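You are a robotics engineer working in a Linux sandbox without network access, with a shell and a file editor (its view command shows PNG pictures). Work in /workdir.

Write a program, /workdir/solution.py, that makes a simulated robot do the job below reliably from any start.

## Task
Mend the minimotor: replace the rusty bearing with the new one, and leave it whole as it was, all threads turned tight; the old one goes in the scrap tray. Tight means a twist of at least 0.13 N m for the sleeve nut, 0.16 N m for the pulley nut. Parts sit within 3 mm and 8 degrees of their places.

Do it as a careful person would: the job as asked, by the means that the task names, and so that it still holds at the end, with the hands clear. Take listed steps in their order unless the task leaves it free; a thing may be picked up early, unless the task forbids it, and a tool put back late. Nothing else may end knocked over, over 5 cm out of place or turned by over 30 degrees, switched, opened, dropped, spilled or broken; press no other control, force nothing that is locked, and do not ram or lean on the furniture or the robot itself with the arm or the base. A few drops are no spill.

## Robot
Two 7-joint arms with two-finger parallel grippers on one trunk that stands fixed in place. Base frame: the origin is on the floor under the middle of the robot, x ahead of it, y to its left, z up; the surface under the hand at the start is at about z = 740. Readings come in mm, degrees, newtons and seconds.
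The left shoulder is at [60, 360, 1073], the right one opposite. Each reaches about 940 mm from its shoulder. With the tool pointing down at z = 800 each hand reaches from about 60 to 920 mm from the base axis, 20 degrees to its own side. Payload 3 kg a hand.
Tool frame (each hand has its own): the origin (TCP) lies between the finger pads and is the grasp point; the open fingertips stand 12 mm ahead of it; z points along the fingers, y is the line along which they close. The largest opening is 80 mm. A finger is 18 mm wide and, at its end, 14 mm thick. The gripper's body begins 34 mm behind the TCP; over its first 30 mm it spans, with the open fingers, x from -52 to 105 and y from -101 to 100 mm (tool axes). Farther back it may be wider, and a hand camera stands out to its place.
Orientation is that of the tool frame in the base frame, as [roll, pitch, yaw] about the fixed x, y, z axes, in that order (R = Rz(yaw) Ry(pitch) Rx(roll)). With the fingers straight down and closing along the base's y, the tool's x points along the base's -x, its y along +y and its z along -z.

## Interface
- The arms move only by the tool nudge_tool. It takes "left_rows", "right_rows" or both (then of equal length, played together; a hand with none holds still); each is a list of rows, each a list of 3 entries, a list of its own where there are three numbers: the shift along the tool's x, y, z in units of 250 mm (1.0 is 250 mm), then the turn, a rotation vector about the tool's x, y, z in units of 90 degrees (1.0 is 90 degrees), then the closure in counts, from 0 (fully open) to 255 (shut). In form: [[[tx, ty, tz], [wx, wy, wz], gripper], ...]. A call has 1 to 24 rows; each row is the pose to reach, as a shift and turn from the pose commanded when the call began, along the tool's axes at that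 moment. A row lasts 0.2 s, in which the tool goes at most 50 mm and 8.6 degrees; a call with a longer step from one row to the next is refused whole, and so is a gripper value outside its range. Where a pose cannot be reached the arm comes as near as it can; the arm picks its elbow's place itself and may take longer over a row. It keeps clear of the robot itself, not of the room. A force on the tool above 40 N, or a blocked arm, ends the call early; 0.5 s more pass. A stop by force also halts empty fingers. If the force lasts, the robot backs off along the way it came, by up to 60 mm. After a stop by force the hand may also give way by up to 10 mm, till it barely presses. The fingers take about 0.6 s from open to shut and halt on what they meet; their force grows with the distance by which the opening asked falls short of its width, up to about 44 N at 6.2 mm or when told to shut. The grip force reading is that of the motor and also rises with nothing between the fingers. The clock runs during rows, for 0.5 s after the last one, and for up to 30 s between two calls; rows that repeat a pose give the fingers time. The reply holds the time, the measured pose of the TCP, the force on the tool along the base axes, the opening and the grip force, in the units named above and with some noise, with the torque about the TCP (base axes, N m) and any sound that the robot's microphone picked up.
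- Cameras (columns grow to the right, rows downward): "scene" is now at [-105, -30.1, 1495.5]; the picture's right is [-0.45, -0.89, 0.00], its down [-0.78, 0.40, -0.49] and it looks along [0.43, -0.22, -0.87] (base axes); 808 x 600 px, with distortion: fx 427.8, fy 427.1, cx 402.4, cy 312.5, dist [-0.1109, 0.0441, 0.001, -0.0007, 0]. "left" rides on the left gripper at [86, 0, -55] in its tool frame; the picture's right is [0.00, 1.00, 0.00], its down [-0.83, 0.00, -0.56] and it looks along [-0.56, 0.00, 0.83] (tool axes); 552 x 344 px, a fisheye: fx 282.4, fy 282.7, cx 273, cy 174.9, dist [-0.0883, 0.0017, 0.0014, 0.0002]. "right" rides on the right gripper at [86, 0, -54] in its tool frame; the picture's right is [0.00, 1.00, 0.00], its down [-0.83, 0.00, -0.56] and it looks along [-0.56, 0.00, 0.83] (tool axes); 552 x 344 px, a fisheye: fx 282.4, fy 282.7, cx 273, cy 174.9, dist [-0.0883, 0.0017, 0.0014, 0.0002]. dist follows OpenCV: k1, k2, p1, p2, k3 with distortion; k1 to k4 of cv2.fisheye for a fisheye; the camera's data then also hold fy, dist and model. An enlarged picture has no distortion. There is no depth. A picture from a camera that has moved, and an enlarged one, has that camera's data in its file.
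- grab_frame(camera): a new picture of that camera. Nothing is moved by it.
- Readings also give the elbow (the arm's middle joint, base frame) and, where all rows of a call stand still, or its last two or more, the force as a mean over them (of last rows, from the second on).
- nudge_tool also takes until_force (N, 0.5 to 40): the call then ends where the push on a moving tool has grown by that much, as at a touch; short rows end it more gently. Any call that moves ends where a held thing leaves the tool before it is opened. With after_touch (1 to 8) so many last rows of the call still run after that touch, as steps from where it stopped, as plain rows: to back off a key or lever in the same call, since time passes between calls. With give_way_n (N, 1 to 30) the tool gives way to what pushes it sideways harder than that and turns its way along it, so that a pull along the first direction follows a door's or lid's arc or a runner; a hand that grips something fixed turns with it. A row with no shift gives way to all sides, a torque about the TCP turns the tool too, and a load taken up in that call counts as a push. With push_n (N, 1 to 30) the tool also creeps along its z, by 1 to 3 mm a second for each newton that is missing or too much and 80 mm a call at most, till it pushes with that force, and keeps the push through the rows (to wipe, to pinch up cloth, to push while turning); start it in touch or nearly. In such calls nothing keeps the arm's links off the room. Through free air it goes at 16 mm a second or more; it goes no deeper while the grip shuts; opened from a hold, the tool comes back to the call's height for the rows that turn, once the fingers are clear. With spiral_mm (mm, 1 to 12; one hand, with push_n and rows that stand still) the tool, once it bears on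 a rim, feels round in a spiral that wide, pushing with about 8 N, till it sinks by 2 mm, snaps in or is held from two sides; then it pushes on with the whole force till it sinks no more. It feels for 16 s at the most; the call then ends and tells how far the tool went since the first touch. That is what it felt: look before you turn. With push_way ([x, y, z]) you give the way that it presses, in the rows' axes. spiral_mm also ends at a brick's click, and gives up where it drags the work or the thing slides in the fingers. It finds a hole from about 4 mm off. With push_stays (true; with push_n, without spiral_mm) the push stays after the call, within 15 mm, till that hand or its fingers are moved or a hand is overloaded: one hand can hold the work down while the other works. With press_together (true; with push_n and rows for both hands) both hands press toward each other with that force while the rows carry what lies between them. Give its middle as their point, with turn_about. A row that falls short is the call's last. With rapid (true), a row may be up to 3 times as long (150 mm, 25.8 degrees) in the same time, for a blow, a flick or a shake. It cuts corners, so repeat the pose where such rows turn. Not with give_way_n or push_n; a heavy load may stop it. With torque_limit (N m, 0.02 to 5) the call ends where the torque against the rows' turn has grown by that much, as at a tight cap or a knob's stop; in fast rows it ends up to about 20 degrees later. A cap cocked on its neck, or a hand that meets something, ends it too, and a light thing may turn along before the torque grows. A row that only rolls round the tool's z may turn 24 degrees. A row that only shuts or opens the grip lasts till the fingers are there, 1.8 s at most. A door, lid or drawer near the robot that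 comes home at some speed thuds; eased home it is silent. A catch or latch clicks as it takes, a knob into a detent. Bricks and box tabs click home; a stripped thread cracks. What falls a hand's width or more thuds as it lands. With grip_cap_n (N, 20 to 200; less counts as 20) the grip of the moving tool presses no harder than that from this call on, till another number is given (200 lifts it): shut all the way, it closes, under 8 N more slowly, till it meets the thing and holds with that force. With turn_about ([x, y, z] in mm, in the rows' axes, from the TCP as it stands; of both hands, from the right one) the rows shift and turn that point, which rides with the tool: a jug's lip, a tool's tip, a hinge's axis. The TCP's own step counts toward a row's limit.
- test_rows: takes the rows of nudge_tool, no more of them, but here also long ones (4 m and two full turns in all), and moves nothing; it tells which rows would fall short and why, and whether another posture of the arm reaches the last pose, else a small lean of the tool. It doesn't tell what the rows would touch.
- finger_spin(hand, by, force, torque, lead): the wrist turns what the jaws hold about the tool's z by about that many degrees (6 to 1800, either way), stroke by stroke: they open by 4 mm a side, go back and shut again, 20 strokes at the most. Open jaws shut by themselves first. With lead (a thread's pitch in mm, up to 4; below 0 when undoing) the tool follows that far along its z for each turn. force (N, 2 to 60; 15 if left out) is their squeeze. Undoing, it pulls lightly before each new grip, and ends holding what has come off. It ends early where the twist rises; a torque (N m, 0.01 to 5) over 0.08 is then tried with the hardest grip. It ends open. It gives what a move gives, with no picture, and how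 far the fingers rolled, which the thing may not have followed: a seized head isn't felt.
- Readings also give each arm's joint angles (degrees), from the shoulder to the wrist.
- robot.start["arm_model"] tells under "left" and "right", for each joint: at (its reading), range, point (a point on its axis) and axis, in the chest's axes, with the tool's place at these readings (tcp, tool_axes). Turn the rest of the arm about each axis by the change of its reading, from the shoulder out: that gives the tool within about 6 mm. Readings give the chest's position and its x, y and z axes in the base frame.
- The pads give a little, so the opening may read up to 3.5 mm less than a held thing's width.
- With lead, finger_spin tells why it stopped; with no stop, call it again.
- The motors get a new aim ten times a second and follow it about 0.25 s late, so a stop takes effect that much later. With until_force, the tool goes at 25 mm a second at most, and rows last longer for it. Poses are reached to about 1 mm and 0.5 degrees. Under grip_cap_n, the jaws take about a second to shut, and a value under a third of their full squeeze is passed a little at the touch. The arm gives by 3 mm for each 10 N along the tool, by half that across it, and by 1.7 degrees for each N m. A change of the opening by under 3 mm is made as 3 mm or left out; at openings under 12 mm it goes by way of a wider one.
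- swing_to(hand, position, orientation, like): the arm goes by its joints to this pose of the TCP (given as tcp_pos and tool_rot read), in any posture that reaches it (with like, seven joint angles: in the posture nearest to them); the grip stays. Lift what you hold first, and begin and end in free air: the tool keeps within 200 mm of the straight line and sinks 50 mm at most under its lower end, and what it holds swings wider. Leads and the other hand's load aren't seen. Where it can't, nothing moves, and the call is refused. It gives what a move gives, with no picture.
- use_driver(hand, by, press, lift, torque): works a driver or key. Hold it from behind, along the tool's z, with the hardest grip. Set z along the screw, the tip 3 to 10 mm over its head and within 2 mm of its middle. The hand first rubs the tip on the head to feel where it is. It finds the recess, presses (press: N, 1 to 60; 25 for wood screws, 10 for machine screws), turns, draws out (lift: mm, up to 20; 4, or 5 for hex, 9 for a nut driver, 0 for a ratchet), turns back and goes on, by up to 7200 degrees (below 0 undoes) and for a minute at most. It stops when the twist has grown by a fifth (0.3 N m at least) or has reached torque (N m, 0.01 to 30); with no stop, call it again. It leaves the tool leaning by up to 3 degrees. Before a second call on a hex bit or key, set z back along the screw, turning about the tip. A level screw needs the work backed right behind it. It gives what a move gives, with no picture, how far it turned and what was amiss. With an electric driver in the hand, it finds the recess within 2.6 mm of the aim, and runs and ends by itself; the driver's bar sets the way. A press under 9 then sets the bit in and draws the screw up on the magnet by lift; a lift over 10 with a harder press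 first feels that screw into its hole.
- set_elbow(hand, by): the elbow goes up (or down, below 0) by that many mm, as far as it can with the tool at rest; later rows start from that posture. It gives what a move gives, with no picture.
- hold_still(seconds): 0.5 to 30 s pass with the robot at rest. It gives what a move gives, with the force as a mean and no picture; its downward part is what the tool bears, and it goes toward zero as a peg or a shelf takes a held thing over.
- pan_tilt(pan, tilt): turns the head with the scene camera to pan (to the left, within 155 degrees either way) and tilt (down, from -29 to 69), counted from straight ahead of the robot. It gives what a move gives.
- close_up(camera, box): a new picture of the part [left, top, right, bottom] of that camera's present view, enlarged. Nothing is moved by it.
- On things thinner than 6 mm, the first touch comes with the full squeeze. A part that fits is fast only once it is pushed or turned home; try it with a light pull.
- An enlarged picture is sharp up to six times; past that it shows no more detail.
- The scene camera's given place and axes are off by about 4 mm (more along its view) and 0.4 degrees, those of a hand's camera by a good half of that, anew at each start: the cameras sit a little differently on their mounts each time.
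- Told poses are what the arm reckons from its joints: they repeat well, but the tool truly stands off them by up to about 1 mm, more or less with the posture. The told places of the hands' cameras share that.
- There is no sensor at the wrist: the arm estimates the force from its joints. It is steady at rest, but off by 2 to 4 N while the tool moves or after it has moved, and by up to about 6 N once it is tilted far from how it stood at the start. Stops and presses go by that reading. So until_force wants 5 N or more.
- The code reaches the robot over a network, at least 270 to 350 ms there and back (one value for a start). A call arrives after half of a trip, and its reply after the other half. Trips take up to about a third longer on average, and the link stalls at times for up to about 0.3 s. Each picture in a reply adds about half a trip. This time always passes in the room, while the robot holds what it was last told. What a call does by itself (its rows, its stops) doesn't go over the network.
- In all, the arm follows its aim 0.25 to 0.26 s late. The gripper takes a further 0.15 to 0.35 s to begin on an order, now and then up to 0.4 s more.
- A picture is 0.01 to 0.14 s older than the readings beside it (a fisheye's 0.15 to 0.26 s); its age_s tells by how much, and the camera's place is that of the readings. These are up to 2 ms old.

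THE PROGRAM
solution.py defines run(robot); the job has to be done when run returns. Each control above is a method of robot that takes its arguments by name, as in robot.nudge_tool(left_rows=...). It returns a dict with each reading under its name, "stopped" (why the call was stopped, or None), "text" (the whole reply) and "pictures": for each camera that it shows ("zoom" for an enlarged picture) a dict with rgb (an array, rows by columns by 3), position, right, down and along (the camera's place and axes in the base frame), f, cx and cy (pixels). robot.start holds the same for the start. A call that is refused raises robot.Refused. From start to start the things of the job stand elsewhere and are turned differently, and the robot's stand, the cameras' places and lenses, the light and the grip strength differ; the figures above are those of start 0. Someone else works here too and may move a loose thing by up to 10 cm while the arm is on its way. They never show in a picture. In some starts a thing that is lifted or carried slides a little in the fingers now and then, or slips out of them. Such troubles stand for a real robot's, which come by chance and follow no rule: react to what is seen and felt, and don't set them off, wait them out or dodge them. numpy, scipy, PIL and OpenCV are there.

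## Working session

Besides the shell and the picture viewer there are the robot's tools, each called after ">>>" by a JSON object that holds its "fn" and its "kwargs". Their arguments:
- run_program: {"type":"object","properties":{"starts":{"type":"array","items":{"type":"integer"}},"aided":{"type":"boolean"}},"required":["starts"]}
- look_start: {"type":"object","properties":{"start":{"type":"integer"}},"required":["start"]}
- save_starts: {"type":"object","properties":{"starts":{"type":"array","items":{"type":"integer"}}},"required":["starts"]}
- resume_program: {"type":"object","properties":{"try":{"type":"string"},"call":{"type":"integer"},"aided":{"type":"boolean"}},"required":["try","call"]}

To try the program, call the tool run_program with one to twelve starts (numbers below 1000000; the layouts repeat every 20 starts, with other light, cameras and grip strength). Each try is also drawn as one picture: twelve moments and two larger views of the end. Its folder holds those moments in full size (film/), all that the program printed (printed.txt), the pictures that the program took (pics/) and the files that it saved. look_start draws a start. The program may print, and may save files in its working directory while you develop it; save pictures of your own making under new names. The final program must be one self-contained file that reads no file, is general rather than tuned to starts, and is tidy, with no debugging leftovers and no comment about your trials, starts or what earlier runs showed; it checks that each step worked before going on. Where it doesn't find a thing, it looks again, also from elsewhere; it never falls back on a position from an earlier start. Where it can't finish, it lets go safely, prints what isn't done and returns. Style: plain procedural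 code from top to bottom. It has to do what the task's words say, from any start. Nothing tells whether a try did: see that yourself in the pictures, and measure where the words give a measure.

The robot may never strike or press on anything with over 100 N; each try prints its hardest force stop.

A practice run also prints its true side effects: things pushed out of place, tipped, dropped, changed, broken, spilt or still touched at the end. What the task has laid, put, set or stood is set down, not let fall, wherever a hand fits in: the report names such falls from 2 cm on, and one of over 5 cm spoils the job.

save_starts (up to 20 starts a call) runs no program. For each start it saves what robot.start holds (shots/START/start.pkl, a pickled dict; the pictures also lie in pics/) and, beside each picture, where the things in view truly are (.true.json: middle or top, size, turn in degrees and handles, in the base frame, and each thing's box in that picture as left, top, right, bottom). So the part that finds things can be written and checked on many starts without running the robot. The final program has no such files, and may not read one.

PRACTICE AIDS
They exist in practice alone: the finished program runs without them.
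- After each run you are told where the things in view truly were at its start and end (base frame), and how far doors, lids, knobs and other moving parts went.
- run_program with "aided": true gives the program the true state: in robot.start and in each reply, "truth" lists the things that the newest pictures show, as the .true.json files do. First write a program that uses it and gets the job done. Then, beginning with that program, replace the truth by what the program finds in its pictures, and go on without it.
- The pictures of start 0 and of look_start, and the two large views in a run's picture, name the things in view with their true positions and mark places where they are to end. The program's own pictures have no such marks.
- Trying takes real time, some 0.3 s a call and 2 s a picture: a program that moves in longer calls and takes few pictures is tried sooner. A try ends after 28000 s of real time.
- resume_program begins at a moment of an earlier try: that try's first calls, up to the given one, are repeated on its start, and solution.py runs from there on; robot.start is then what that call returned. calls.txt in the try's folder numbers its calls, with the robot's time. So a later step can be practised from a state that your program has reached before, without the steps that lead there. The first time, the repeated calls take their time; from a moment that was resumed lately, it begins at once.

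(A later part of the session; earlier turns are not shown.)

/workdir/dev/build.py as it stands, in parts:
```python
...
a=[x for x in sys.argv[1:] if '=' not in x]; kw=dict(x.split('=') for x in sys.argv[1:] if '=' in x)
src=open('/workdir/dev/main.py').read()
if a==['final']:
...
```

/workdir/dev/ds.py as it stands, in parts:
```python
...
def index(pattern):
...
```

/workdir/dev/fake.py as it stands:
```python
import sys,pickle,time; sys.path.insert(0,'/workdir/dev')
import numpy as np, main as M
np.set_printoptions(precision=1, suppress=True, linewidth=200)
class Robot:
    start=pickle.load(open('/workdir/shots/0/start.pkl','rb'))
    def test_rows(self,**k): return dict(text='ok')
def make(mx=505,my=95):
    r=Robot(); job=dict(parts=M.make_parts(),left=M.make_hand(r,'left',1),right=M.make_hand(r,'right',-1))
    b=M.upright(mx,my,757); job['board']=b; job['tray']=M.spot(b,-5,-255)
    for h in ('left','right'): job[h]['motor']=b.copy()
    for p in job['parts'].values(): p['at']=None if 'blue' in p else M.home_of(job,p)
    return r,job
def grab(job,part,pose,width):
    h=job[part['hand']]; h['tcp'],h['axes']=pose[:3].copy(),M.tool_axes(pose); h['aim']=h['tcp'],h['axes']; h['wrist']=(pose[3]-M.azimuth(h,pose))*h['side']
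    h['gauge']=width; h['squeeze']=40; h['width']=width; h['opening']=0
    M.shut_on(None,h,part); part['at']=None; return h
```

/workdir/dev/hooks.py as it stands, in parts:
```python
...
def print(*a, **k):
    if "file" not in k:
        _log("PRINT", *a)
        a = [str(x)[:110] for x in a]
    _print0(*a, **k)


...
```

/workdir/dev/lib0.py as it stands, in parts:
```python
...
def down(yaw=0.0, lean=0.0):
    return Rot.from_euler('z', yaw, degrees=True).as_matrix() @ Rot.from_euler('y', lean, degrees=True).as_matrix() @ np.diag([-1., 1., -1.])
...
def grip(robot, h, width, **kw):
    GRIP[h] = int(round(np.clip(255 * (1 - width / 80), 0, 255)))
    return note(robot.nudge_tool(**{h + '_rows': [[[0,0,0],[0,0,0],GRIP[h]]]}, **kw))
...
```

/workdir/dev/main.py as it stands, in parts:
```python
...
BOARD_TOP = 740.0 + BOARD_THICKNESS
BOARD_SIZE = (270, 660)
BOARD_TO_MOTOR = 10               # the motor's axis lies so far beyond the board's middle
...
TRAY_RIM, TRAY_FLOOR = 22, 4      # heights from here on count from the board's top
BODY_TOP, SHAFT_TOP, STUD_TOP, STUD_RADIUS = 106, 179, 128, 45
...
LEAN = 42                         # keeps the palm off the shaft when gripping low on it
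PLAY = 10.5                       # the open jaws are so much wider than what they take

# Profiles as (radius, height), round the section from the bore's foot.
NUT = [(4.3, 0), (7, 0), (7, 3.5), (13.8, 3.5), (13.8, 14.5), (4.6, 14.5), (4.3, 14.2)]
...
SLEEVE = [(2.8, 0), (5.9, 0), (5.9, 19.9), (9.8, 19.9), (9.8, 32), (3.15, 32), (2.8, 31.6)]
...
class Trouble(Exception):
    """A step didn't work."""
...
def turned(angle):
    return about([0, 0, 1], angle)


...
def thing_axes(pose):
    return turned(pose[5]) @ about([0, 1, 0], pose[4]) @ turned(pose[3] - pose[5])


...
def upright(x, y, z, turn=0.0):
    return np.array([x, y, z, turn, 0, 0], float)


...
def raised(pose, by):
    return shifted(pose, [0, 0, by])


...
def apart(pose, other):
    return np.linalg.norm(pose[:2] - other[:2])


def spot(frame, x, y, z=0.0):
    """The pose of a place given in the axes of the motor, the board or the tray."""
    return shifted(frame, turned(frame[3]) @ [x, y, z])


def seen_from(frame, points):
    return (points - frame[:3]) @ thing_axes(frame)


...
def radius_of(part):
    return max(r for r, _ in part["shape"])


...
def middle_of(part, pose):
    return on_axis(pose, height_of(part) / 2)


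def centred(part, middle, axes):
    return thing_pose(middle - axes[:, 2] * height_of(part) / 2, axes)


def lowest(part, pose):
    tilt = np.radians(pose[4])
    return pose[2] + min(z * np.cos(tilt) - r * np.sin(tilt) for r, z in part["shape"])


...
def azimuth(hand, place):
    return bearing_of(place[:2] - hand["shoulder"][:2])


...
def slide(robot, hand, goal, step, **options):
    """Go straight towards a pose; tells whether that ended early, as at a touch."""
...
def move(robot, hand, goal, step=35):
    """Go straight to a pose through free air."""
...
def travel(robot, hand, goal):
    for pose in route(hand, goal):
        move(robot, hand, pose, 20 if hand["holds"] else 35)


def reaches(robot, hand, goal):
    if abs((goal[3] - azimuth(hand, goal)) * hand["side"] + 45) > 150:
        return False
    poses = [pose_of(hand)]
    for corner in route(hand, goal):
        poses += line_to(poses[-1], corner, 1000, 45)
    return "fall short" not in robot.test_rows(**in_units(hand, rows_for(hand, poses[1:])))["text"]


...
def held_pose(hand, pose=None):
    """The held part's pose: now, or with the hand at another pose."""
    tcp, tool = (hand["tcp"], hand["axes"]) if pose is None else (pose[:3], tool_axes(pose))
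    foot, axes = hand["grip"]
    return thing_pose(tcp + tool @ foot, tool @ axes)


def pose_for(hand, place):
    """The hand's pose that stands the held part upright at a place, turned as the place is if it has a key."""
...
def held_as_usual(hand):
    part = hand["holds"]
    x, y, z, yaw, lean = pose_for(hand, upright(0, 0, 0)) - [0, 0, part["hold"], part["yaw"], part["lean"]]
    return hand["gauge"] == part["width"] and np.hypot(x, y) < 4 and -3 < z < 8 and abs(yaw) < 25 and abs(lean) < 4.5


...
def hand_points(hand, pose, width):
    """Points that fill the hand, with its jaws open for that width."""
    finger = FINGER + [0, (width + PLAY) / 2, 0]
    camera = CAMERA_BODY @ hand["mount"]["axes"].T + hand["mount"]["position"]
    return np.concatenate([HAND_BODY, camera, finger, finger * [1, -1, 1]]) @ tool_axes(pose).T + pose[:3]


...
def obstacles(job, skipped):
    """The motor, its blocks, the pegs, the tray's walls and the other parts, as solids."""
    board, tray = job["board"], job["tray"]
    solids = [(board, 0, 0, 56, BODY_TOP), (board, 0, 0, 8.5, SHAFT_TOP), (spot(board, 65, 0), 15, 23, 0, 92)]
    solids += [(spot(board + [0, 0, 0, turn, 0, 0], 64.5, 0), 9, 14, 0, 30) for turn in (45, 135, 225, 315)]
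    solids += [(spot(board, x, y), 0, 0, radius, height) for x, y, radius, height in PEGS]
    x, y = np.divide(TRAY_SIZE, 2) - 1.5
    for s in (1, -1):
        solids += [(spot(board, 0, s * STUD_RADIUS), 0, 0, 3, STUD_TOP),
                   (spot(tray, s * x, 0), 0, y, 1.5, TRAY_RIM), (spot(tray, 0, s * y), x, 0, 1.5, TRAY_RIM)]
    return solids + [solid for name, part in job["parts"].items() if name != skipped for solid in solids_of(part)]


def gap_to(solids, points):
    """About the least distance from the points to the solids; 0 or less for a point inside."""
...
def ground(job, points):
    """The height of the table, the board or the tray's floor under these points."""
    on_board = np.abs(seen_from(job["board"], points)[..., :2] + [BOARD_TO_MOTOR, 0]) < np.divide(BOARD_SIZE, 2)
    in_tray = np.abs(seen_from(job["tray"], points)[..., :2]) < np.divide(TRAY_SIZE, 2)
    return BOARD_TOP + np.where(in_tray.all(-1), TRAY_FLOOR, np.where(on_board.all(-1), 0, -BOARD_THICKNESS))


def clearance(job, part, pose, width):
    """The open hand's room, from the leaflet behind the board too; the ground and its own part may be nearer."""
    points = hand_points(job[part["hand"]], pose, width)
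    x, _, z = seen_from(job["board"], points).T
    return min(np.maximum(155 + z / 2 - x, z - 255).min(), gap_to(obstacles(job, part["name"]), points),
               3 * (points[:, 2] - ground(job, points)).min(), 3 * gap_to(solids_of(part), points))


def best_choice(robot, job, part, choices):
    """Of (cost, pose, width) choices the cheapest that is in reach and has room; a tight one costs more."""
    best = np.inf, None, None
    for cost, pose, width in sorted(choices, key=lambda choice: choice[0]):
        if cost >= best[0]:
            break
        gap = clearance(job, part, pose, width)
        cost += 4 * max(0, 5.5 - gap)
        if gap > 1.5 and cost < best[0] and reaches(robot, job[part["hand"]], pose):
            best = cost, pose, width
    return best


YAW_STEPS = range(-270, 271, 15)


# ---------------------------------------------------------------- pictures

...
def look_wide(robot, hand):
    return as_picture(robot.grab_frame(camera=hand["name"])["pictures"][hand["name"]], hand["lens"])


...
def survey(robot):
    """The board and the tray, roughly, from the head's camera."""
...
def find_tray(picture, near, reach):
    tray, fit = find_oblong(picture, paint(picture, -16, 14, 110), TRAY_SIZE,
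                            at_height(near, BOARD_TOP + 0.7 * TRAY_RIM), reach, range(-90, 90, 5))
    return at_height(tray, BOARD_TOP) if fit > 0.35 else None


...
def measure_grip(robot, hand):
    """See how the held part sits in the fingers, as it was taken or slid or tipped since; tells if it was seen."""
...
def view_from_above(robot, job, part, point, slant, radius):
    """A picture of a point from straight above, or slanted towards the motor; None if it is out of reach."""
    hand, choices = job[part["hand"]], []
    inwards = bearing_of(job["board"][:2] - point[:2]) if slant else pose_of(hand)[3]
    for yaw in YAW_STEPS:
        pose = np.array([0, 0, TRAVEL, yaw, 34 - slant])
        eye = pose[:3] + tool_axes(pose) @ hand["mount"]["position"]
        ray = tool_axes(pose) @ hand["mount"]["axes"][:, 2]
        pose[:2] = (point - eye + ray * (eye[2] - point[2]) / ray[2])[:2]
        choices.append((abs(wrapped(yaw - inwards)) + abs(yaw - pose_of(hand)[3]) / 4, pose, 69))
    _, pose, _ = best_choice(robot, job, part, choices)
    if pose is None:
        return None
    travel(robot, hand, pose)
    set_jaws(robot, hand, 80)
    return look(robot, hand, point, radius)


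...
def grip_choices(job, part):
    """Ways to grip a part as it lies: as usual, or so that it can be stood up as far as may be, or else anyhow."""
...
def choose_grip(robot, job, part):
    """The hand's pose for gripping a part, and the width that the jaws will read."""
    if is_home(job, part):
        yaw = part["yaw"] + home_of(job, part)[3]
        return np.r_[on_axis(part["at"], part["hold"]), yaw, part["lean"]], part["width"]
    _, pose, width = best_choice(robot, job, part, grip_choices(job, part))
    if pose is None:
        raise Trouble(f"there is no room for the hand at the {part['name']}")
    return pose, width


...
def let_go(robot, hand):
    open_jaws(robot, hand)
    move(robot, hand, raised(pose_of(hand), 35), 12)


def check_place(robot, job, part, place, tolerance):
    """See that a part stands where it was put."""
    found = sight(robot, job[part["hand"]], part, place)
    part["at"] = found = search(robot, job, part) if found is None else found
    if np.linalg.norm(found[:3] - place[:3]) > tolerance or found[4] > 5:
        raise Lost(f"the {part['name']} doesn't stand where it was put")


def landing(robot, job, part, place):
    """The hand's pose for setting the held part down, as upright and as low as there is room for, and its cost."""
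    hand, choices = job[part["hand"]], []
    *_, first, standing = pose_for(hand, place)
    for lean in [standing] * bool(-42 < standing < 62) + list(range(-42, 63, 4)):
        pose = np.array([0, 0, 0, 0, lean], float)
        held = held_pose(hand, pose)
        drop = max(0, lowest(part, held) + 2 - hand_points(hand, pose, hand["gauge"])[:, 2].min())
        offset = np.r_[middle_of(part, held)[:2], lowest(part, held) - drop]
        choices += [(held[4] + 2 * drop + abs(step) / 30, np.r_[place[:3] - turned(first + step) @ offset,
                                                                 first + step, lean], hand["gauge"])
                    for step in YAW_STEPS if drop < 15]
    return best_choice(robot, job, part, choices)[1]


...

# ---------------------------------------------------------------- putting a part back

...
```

View /workdir/view/a.png

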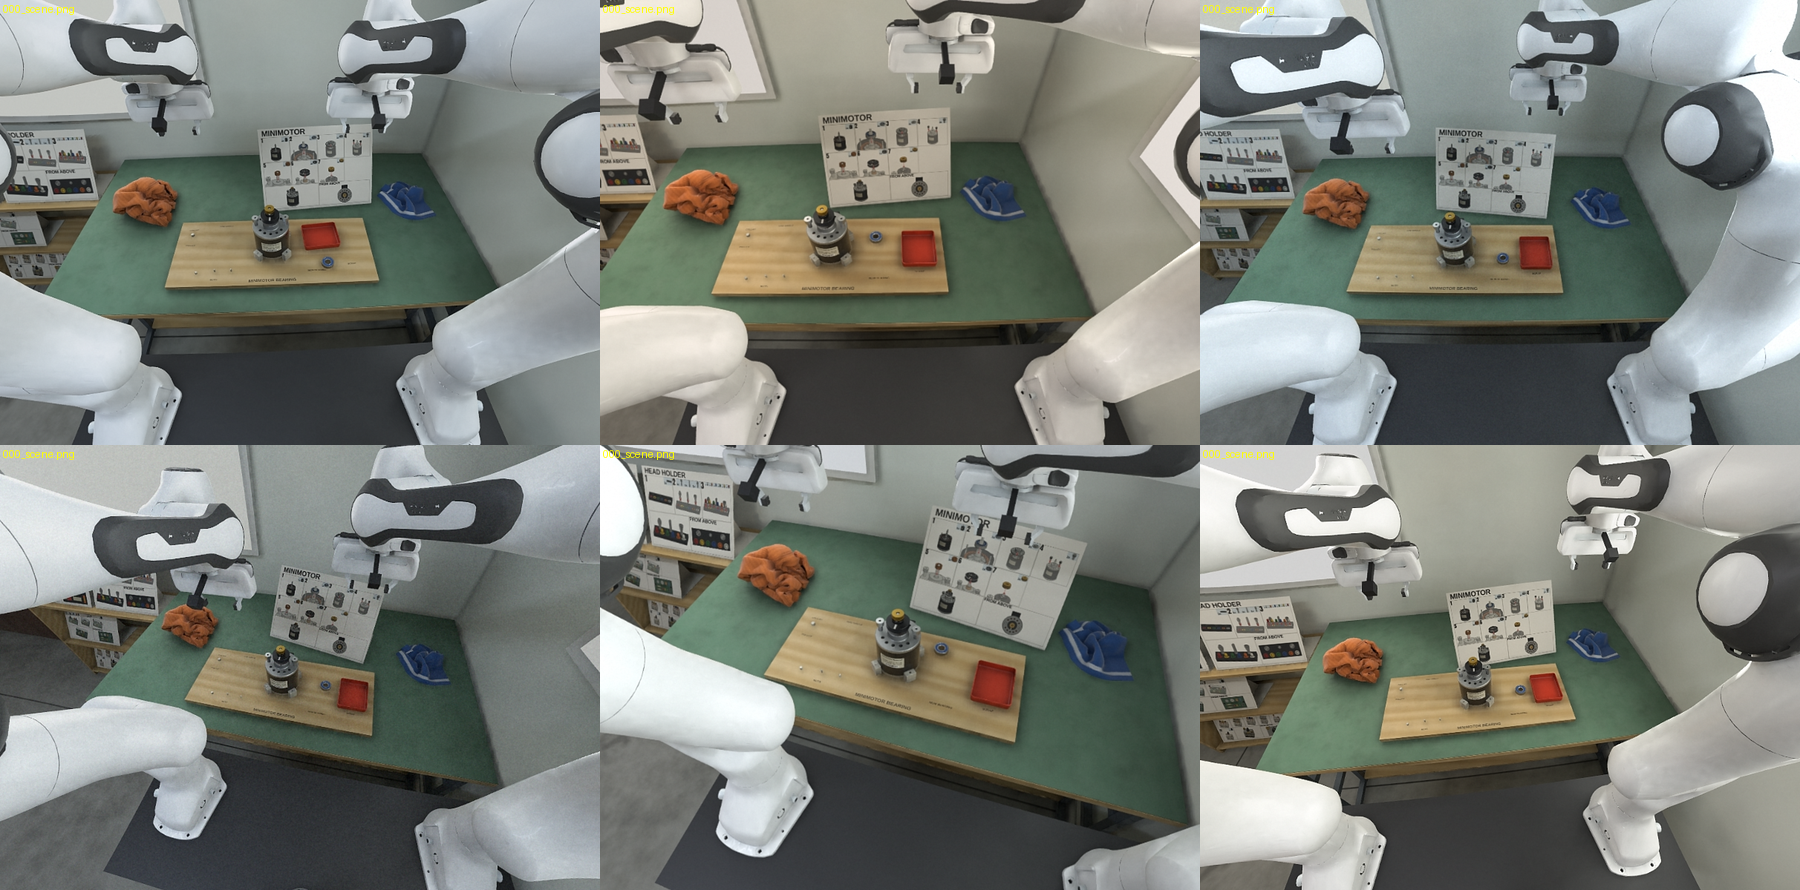

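```bash
cd /workdir; python3 - <<'E'
s=open('dev/main.py').read()
def rep(a,b,cnt=1):
    global s
    assert s.count(a)==cnt,(a,s.count(a)); s=s.replace(a,b)
def between(a,b,new):
    global s
    i=s.index(a); j=s.index(b,i); s=s[:i]+new+s[j:]
rep('''    solids = [(board, 0, 0, 56, BODY_TOP), (board, 0, 0, 8.5, SHAFT_TOP), (spot(board, 65, 0), 15, 23, 0, 92)]
''','''    solids = [(board, 0, 0, radius, height) for radius, height in ((56, BODY_TOP), (6.3, 167), (4, SHAFT_TOP))]
    solids += [(spot(board, 65, 0), 15, 23, 0, 92)]
''')
rep('"""The motor, its blocks, the pegs,','"""The motor with its box and blocks, the pegs,')
rep('''    x, _, z = seen_from(job["board"], points).T
    return min(np.maximum(155 + z / 2 - x, z - 255).min(),''','''    x, y, z = seen_from(job["board"], points).T
    return min(np.max([155 + z / 2 - x, y - 175, z - 255], 0).min(),''')
rep('''def reaches(robot, hand, goal):
    if abs((goal[3] - azimuth(hand, goal)) * hand["side"] + 45) > 150:
        return False
''','''def wrist_allows(hand, pose):
    return abs((pose[3] - azimuth(hand, pose)) * hand["side"] + 45) < 157


def reaches(robot, hand, goal):
''')
between('def best_choice','YAW_STEPS','''def best_choice(robot, job, part, choices, suits=lambda pose: True):
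    """Of (cost, pose, width) choices the cheapest that has room, is in reach and suits; a tight one costs more.

    Returns its pose and width, or None for both.
    """
    hand, best, least = job[part["hand"]], (None, None), np.inf
    for cost, pose, width in sorted(choices, key=lambda choice: choice[0]):
        if cost >= least:
            break
        gap = clearance(job, part, pose, width) if wrist_allows(hand, pose) else 0
        cost += 4 * max(0, 5.5 - gap)
        if gap > 1.5 and cost < least and reaches(robot, hand, pose) and suits(pose):
            best, least = (pose, width), cost
    return best


''')
rep('''YAW_STEPS = range(-270, 271, 15)


# ---------------------------------------------------------------- pictures''','''# ---------------------------------------------------------------- pictures''')
rep('''PLAY = 10.5                       # the open jaws are so much wider than what they take
''','''PLAY = 10.5                       # the open jaws are so much wider than what they take
YAW_STEPS = range(-270, 271, 15)
''')
rep('''    _, pose, _ = best_choice(robot, job, part, choices)
''','''    pose, _ = best_choice(robot, job, part, choices)
''')
rep('''    _, pose, width = best_choice(robot, job, part, grip_choices(job, part))''','''    pose, width = best_choice(robot, job, part, grip_choices(job, part))''')
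between('def landing(','# ---------------------------------------------------------------- putting a part back','''def at_rest(job, part, pose):
    """Where a part comes to rest that is let go at a pose: upright, on its side or upside down."""
    rest = centred(part, middle_of(part, pose), thing_axes(np.r_[pose[:4], 90 * round(pose[4] / 90), pose[5]]))
    return raised(rest, ground(job, middle_of(part, rest)) - lowest(part, rest))


def landings(job, part, places):
    """Ways to set the held part down at these places: steadily, and as upright and as low as may be."""
    hand, choices = job[part["hand"]], []
    *_, first, standing = pose_for(hand, places[0])
    for lean in [standing] * bool(-42 < standing < 62) + list(range(-42, 63, 4)):
        pose = np.array([0, 0, 0, 0, lean], float)
        held = held_pose(hand, pose)
        drop = max(0, lowest(part, held) + 2 - hand_points(hand, pose, hand["gauge"])[:, 2].min())
        rest = round(at_rest(job, part, held)[4])
        off, slack = abs(held[4] - rest), 10 if rest or part["shape"] is SLEEVE else 25
        effort = rest * 0.7 + off + 10 * max(0, off - slack) + 2 * drop
        for step in YAW_STEPS if drop < 15 and off < slack + 8 else []:
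            offset = turned(first + step) @ np.r_[middle_of(part, held)[:2], lowest(part, held) - drop]
            choices += [(effort + abs(step) / 30 + rank / 3, np.r_[place[:3] - offset, first + step, lean], hand["gauge"])
                        for rank, place in enumerate(places)]
    return choices


def set_down(robot, job, part, pose):
    """Lower the held part till it rests and let go; tells whether it was let go."""
    hand = job[part["hand"]]
    travel(robot, hand, raised(pose, 16))
    middle = middle_of(part, held_pose(hand, pose))
    place = upright(*middle[:2], ground(job, middle), job["board"][3])
    measure_grip(robot, hand)
    pose, _ = best_choice(robot, job, part, landings(job, part, [place]), lambda other: abs(other[3] - pose[3]) < 8)
    if pose is None:
        return False
    move(robot, hand, raised(pose, 4), 8)
    slide(robot, hand, raised(pose, -1.5), 1, until_force=6)
    if hand["tcp"][2] > pose[2] + 2.5:
        return False
    rest = at_rest(job, part, held_pose(hand))
    let_go(robot, hand)
    if rest[4] < 5:
        check_place(robot, job, part, rest, 12)
    return True


def free_places(job, part):
    """Places on the hand's half of the board, the roomiest first."""
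    board, side, reach = job["board"], job[part["hand"]]["side"], int(BOARD_SIZE[0] / 2 - radius_of(part)) - 20
    places = [spot(board, x - BOARD_TO_MOTOR, y * side) for x in range(-reach, reach, 25) for y in range(110, 290, 25)]
    places = [place for place in places if ground(job, place[:3]) == BOARD_TOP and room_at(job, part, place) > 8]
    return sorted(places, key=lambda place: -room_at(job, part, place))[:30]


def room_at(job, part, place):
    return gap_to(obstacles(job, part["name"]), raised(place, 5)[None, :3]) - radius_of(part)


def park(robot, job, part):
    """Set the held part down where a good grip can take it again; tells whether it came by the usual grip."""
    hand = job[part["hand"]]
    usual, own = held_as_usual(hand), spot(job["board"], *part.get("park", (0, 0)))
    places = [own] if usual and room_at(job, part, own) > 8 else []

    def can_be_taken(pose):
        there = dict(part, at=at_rest(job, part, held_pose(hand, pose)), missed=[])
        choices = grip_choices(job, there)
        cheapest = min(cost for cost, _, _ in choices)
        return best_choice(robot, job, there, [c for c in choices if c[0] < cheapest + 12])[0] is not None

    for attempt in range(4):
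        if attempt or not places:
            places = free_places(job, part)[5 * max(0, attempt - 1):]
        pose = best_choice(robot, job, part, landings(job, part, places), can_be_taken)[0] if places else None
        if pose is not None and set_down(robot, job, part, pose):
            return usual and part["at"] is not None
    raise Trouble(f"there is no free place for the {part['name']}")


def scrap(robot, job, part):
    """Set the rusty bearing down in the tray; tells whether it stands there."""
    hand = job[part["hand"]]
    for _ in range(5):
        tray = job["tray"]
        place = upright(*spot(tray, 0, 0, TRAY_FLOOR)[:3])
        pose, _ = best_choice(robot, job, part, [c for c in landings(job, part, [place]) if c[0] < 50])
        if pose is None:
            return False
        travel(robot, hand, raised(pose, 45))
        seen = find_tray(look_wide(robot, hand), tray, 220)
        job["tray"] = survey(robot)[1] if seen is None else seen
        if seen is not None and apart(seen, tray) < 8:
            return set_down(robot, job, part, pose) and part["at"] is not None
    raise Trouble("the tray isn't to be made out")


''')
open('dev/main.py','w').write(s)
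E
cat > /tmp/t1.py <<'E'
import sys; sys.path.insert(0,'/workdir/dev')
from fake import *
r,job=make(); B=np.r_[job['board'][:3],0,0]
def sd(robot,job,p,pose):
    h=job[p['hand']]; held=M.held_pose(h,pose); rest=M.at_rest(job,p,held)
    print('land',pose-B,f"gap {M.clearance(job,p,pose,h['gauge']):.1f} tilt {held[4]:.0f} drop {M.lowest(p,held)-M.lowest(p,rest):.1f}",end=' ')
    h['holds']=None; p['at']=rest; return True
M.set_down=sd
def step(p):
    t=time.time(); pose,w=M.choose_grip(r,job,p); g=M.clearance(job,p,pose,w); h=grab(job,p,pose,w)
    print(f"  {p['name'][:12]:12s} grip",pose-B,w,f"gap {g:.1f}",end=' '); ok=M.park(r,job,p); print(ok,f"t {time.time()-t:.1f}"); return ok
for p in list(job['parts'].values())[:6]: step(p)
r,job=make()
def lay(p,x,y,tilt,head,z=0):
    at=M.centred(p,M.spot(job['board'],x,y)[:3],M.thing_axes([0,0,0,0,tilt,head])); return M.raised(at,757+z-M.lowest(p,at))
P=job['parts']
for n in list(P)[:3]: P[n]['at']=M.spot(job['board'],*P[n]['park'])
for n,x,y,tilt,head,z in [('left sleeve nut',-20,120,79,h,0) for h in (0,90,270)]+[('left sleeve nut',-30,205,79,200,0),('left sleeve nut',0,76,79,0,0),('pulley nut',0,78,0,0,0),('pulley nut',40,140,180,0,0),('pulley',40,140,180,0,0),('pulley',0,85,0,90,0),('collar',40,140,90,0,0),('collar',96,0,0,0,0)]:
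    p=P[n]; old=p['at']; p['at']=lay(p,x,y,tilt,head,z); print((x,y,tilt,head))
    try:
        for k in range(5):
            if step(p) or p['at'][4]<5 and 'key' not in p: break
    except M.Trouble as e: print('  ',e)
    p['at']=old
E
python3 /tmp/t1.py
```

```text
  pulley nut   grip [  0.   0. 181.  30.   0.] 26.7 gap 4.6 land [100. 250.  14.  30.   0.] gap 6.0 tilt 0 drop 0.0 True t 0.1
  pulley       grip [  0.   0. 170.   0.   0.] 27.5 gap 5.7 land [-35. 280.  28.   0.   0.] gap 48.0 tilt 0 drop 0.0 True t 0.1
  collar       grip [  0.    0.  147.5 -90.    0. ] 23 gap 2.5 land [ 25.  240.   17.5 -90.    0. ] gap 11.4 tilt 0 drop 0.0 True t 0.1
  left sleeve  grip [  0.   45.  147.5 -30.    0. ] 18.7 gap 2.5 land [-30.  205.   35.5 -30.    0. ] gap 18.3 tilt 0 drop 0.0 True t 0.1
  right sleeve grip [  0.  -45.  147.5 -30.    0. ] 18.7 gap 2.5 land [-35.  145.   35.5 -30.    0. ] gap 11.9 tilt 0 drop 0.0 True t 0.1
  end shield   grip [  0.    0.  129.5  60.   42. ] 49.6 gap 1.6 land [ 55.  150.   31.5  60.   42. ] gap 7.9 tilt 0 drop 0.0 True t 0.1
(-20, 120, 79, 0)
  left sleeve  grip [-20. 120.  17. -90.   0.] 31 gap 9.6 land [  7.5 137.5  17.1 -45.  -26. ] gap 7.1 tilt 90 drop 0.0 False t 2.9
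  left sleeve  grip [ 17.8 142.8  17.   45.   50. ] 18.7 gap 7.2 land [ 80.2 139.8  27.4 -45.  -38. ] gap 6.6 tilt 2 drop 0.0 False t 0.4
(-20, 120, 79, 90)
  left sleeve  grip [-20.  130.8  17.  -90.  -24. ] 18.7 gap 7.1 land [ 15.1 138.   28.1  30.   55. ] gap 5.8 tilt 0 drop 0.0 False t 0.6
(-20, 120, 79, 270)
  left sleeve  grip [-20.  109.2  17.  -90.  -12. ] 18.7 gap 10.2 land [ 71.6 138.1  15.9  15.   -2. ] gap 8.5 tilt 89 drop 0.0 False t 1.9
  left sleeve  grip [  70.6  137.8   17.  -150.   -32. ] 18.7 gap 1.9 land [ 15.1 140.1  26.7  45.   58. ] gap 6.1 tilt 1 drop 0.0 False t 0.9
(-30, 205, 79, 200)
  left sleeve  grip [-40.1 201.3  17.   15.  -32. ] 18.7 gap 6.2 land [ 15.1 138.   28.1  30.   47. ] gap 14.9 tilt 0 drop 0.0 False t 0.6
(0, 76, 79, 0)
  left sleeve  grip [  0.  81.  17. -90. -32.] 31 gap 4.2 land [  9.3 135.7  19.3 -45.   -6. ] gap 7.8 tilt 90 drop 0.0 False t 3.3
  left sleeve  grip [ 17.8 142.8  17.   45.   50. ] 18.7 gap 7.2 land [ 80.2 139.8  27.4 -45.  -38. ] gap 6.6 tilt 2 drop 0.0 False t 0.4
(0, 78, 0, 0)
  pulley nut   grip [  0.  83.  17. -90. -32.] 26.7 gap 6.2 land [ 84.2 161.3  17.  -15.  -32. ] gap 6.2 tilt 0 drop 0.0 False t 2.6
(40, 140, 180, 0)
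  pulley nut   grip [ 40. 140.  17. -45. -32.] 26.7 gap 6.2 land [ 91.5 194.3  16.6  75.   50. ] gap 5.9 tilt 98 drop 0.6 False t 2.1
  pulley nut   grip [ 88.3 182.3  17.   60.  -32. ] 26.7 gap 6.2 land [ -8.6 136.4  16.6  30.   50. ] gap 6.0 tilt 8 drop 5.4 False t 0.4
(40, 140, 180, 0)
  pulley       grip [ 40. 140.  17. -45. -32.] 55 gap 6.2 land [-16.6 162.6  28.1  30.   58. ] gap 9.2 tilt 90 drop 0.0 False t 0.8
  pulley       grip [-16.8 162.4  28.1  15.  -32. ] 55 gap 4.3 land [ 29.3 135.6  16.6  60.   50. ] gap 6.0 tilt 8 drop 5.6 False t 0.6
  pulley       grip [ 29. 135.  28.  30.   0.] 27.5 gap 4.7 land [-35. 280.  28.  15.   0.] gap 27.6 tilt 0 drop 0.0 True t 0.1
(0, 85, 0, 90)
  pulley       grip [  0.  85.  17. -90. -32.] 55 gap 6.2 land [   4.  135.   17. -120.  -32.] gap 6.2 tilt 0 drop 0.0 False t 1.2
  pulley       grip [  4. 135.  28. -45.   0.] 27.5 gap 3.1 land [-35. 280.  28. -15.   0.] gap 39.1 tilt 0 drop 0.0 True t 0.1
(40, 140, 90, 0)
  collar       grip [ 42. 140.  17.   0.  35.] 23 gap 3.6 land [ 13.  163.6  16.9 -90.  -30. ] gap 6.0 tilt 25 drop 2.5 False t 0.5
(96, 0, 0, 0)
   there is no room for the hand at the collar
```

```bash
cd /workdir; ls; ls dev; wc -l dev/main.py dev/hooks.py
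```

```text
dev
pics
runs
shots
solution.py
start0
view
ba.py
build.py
cal0.pkl
cal1.pkl
cal4.pkl
cal6.pkl
dropview.py
ds.py
fake.py
hooks.py
ik.py
lg.py
lib0.py
log.sh
main.py
main_v1.py
main_v2.py
mont.py
prof.py
summ.py
u.py
vis.py
x_drop.py
x_trust.py
 1333 dev/main.py
  183 dev/hooks.py
 1516 total
```

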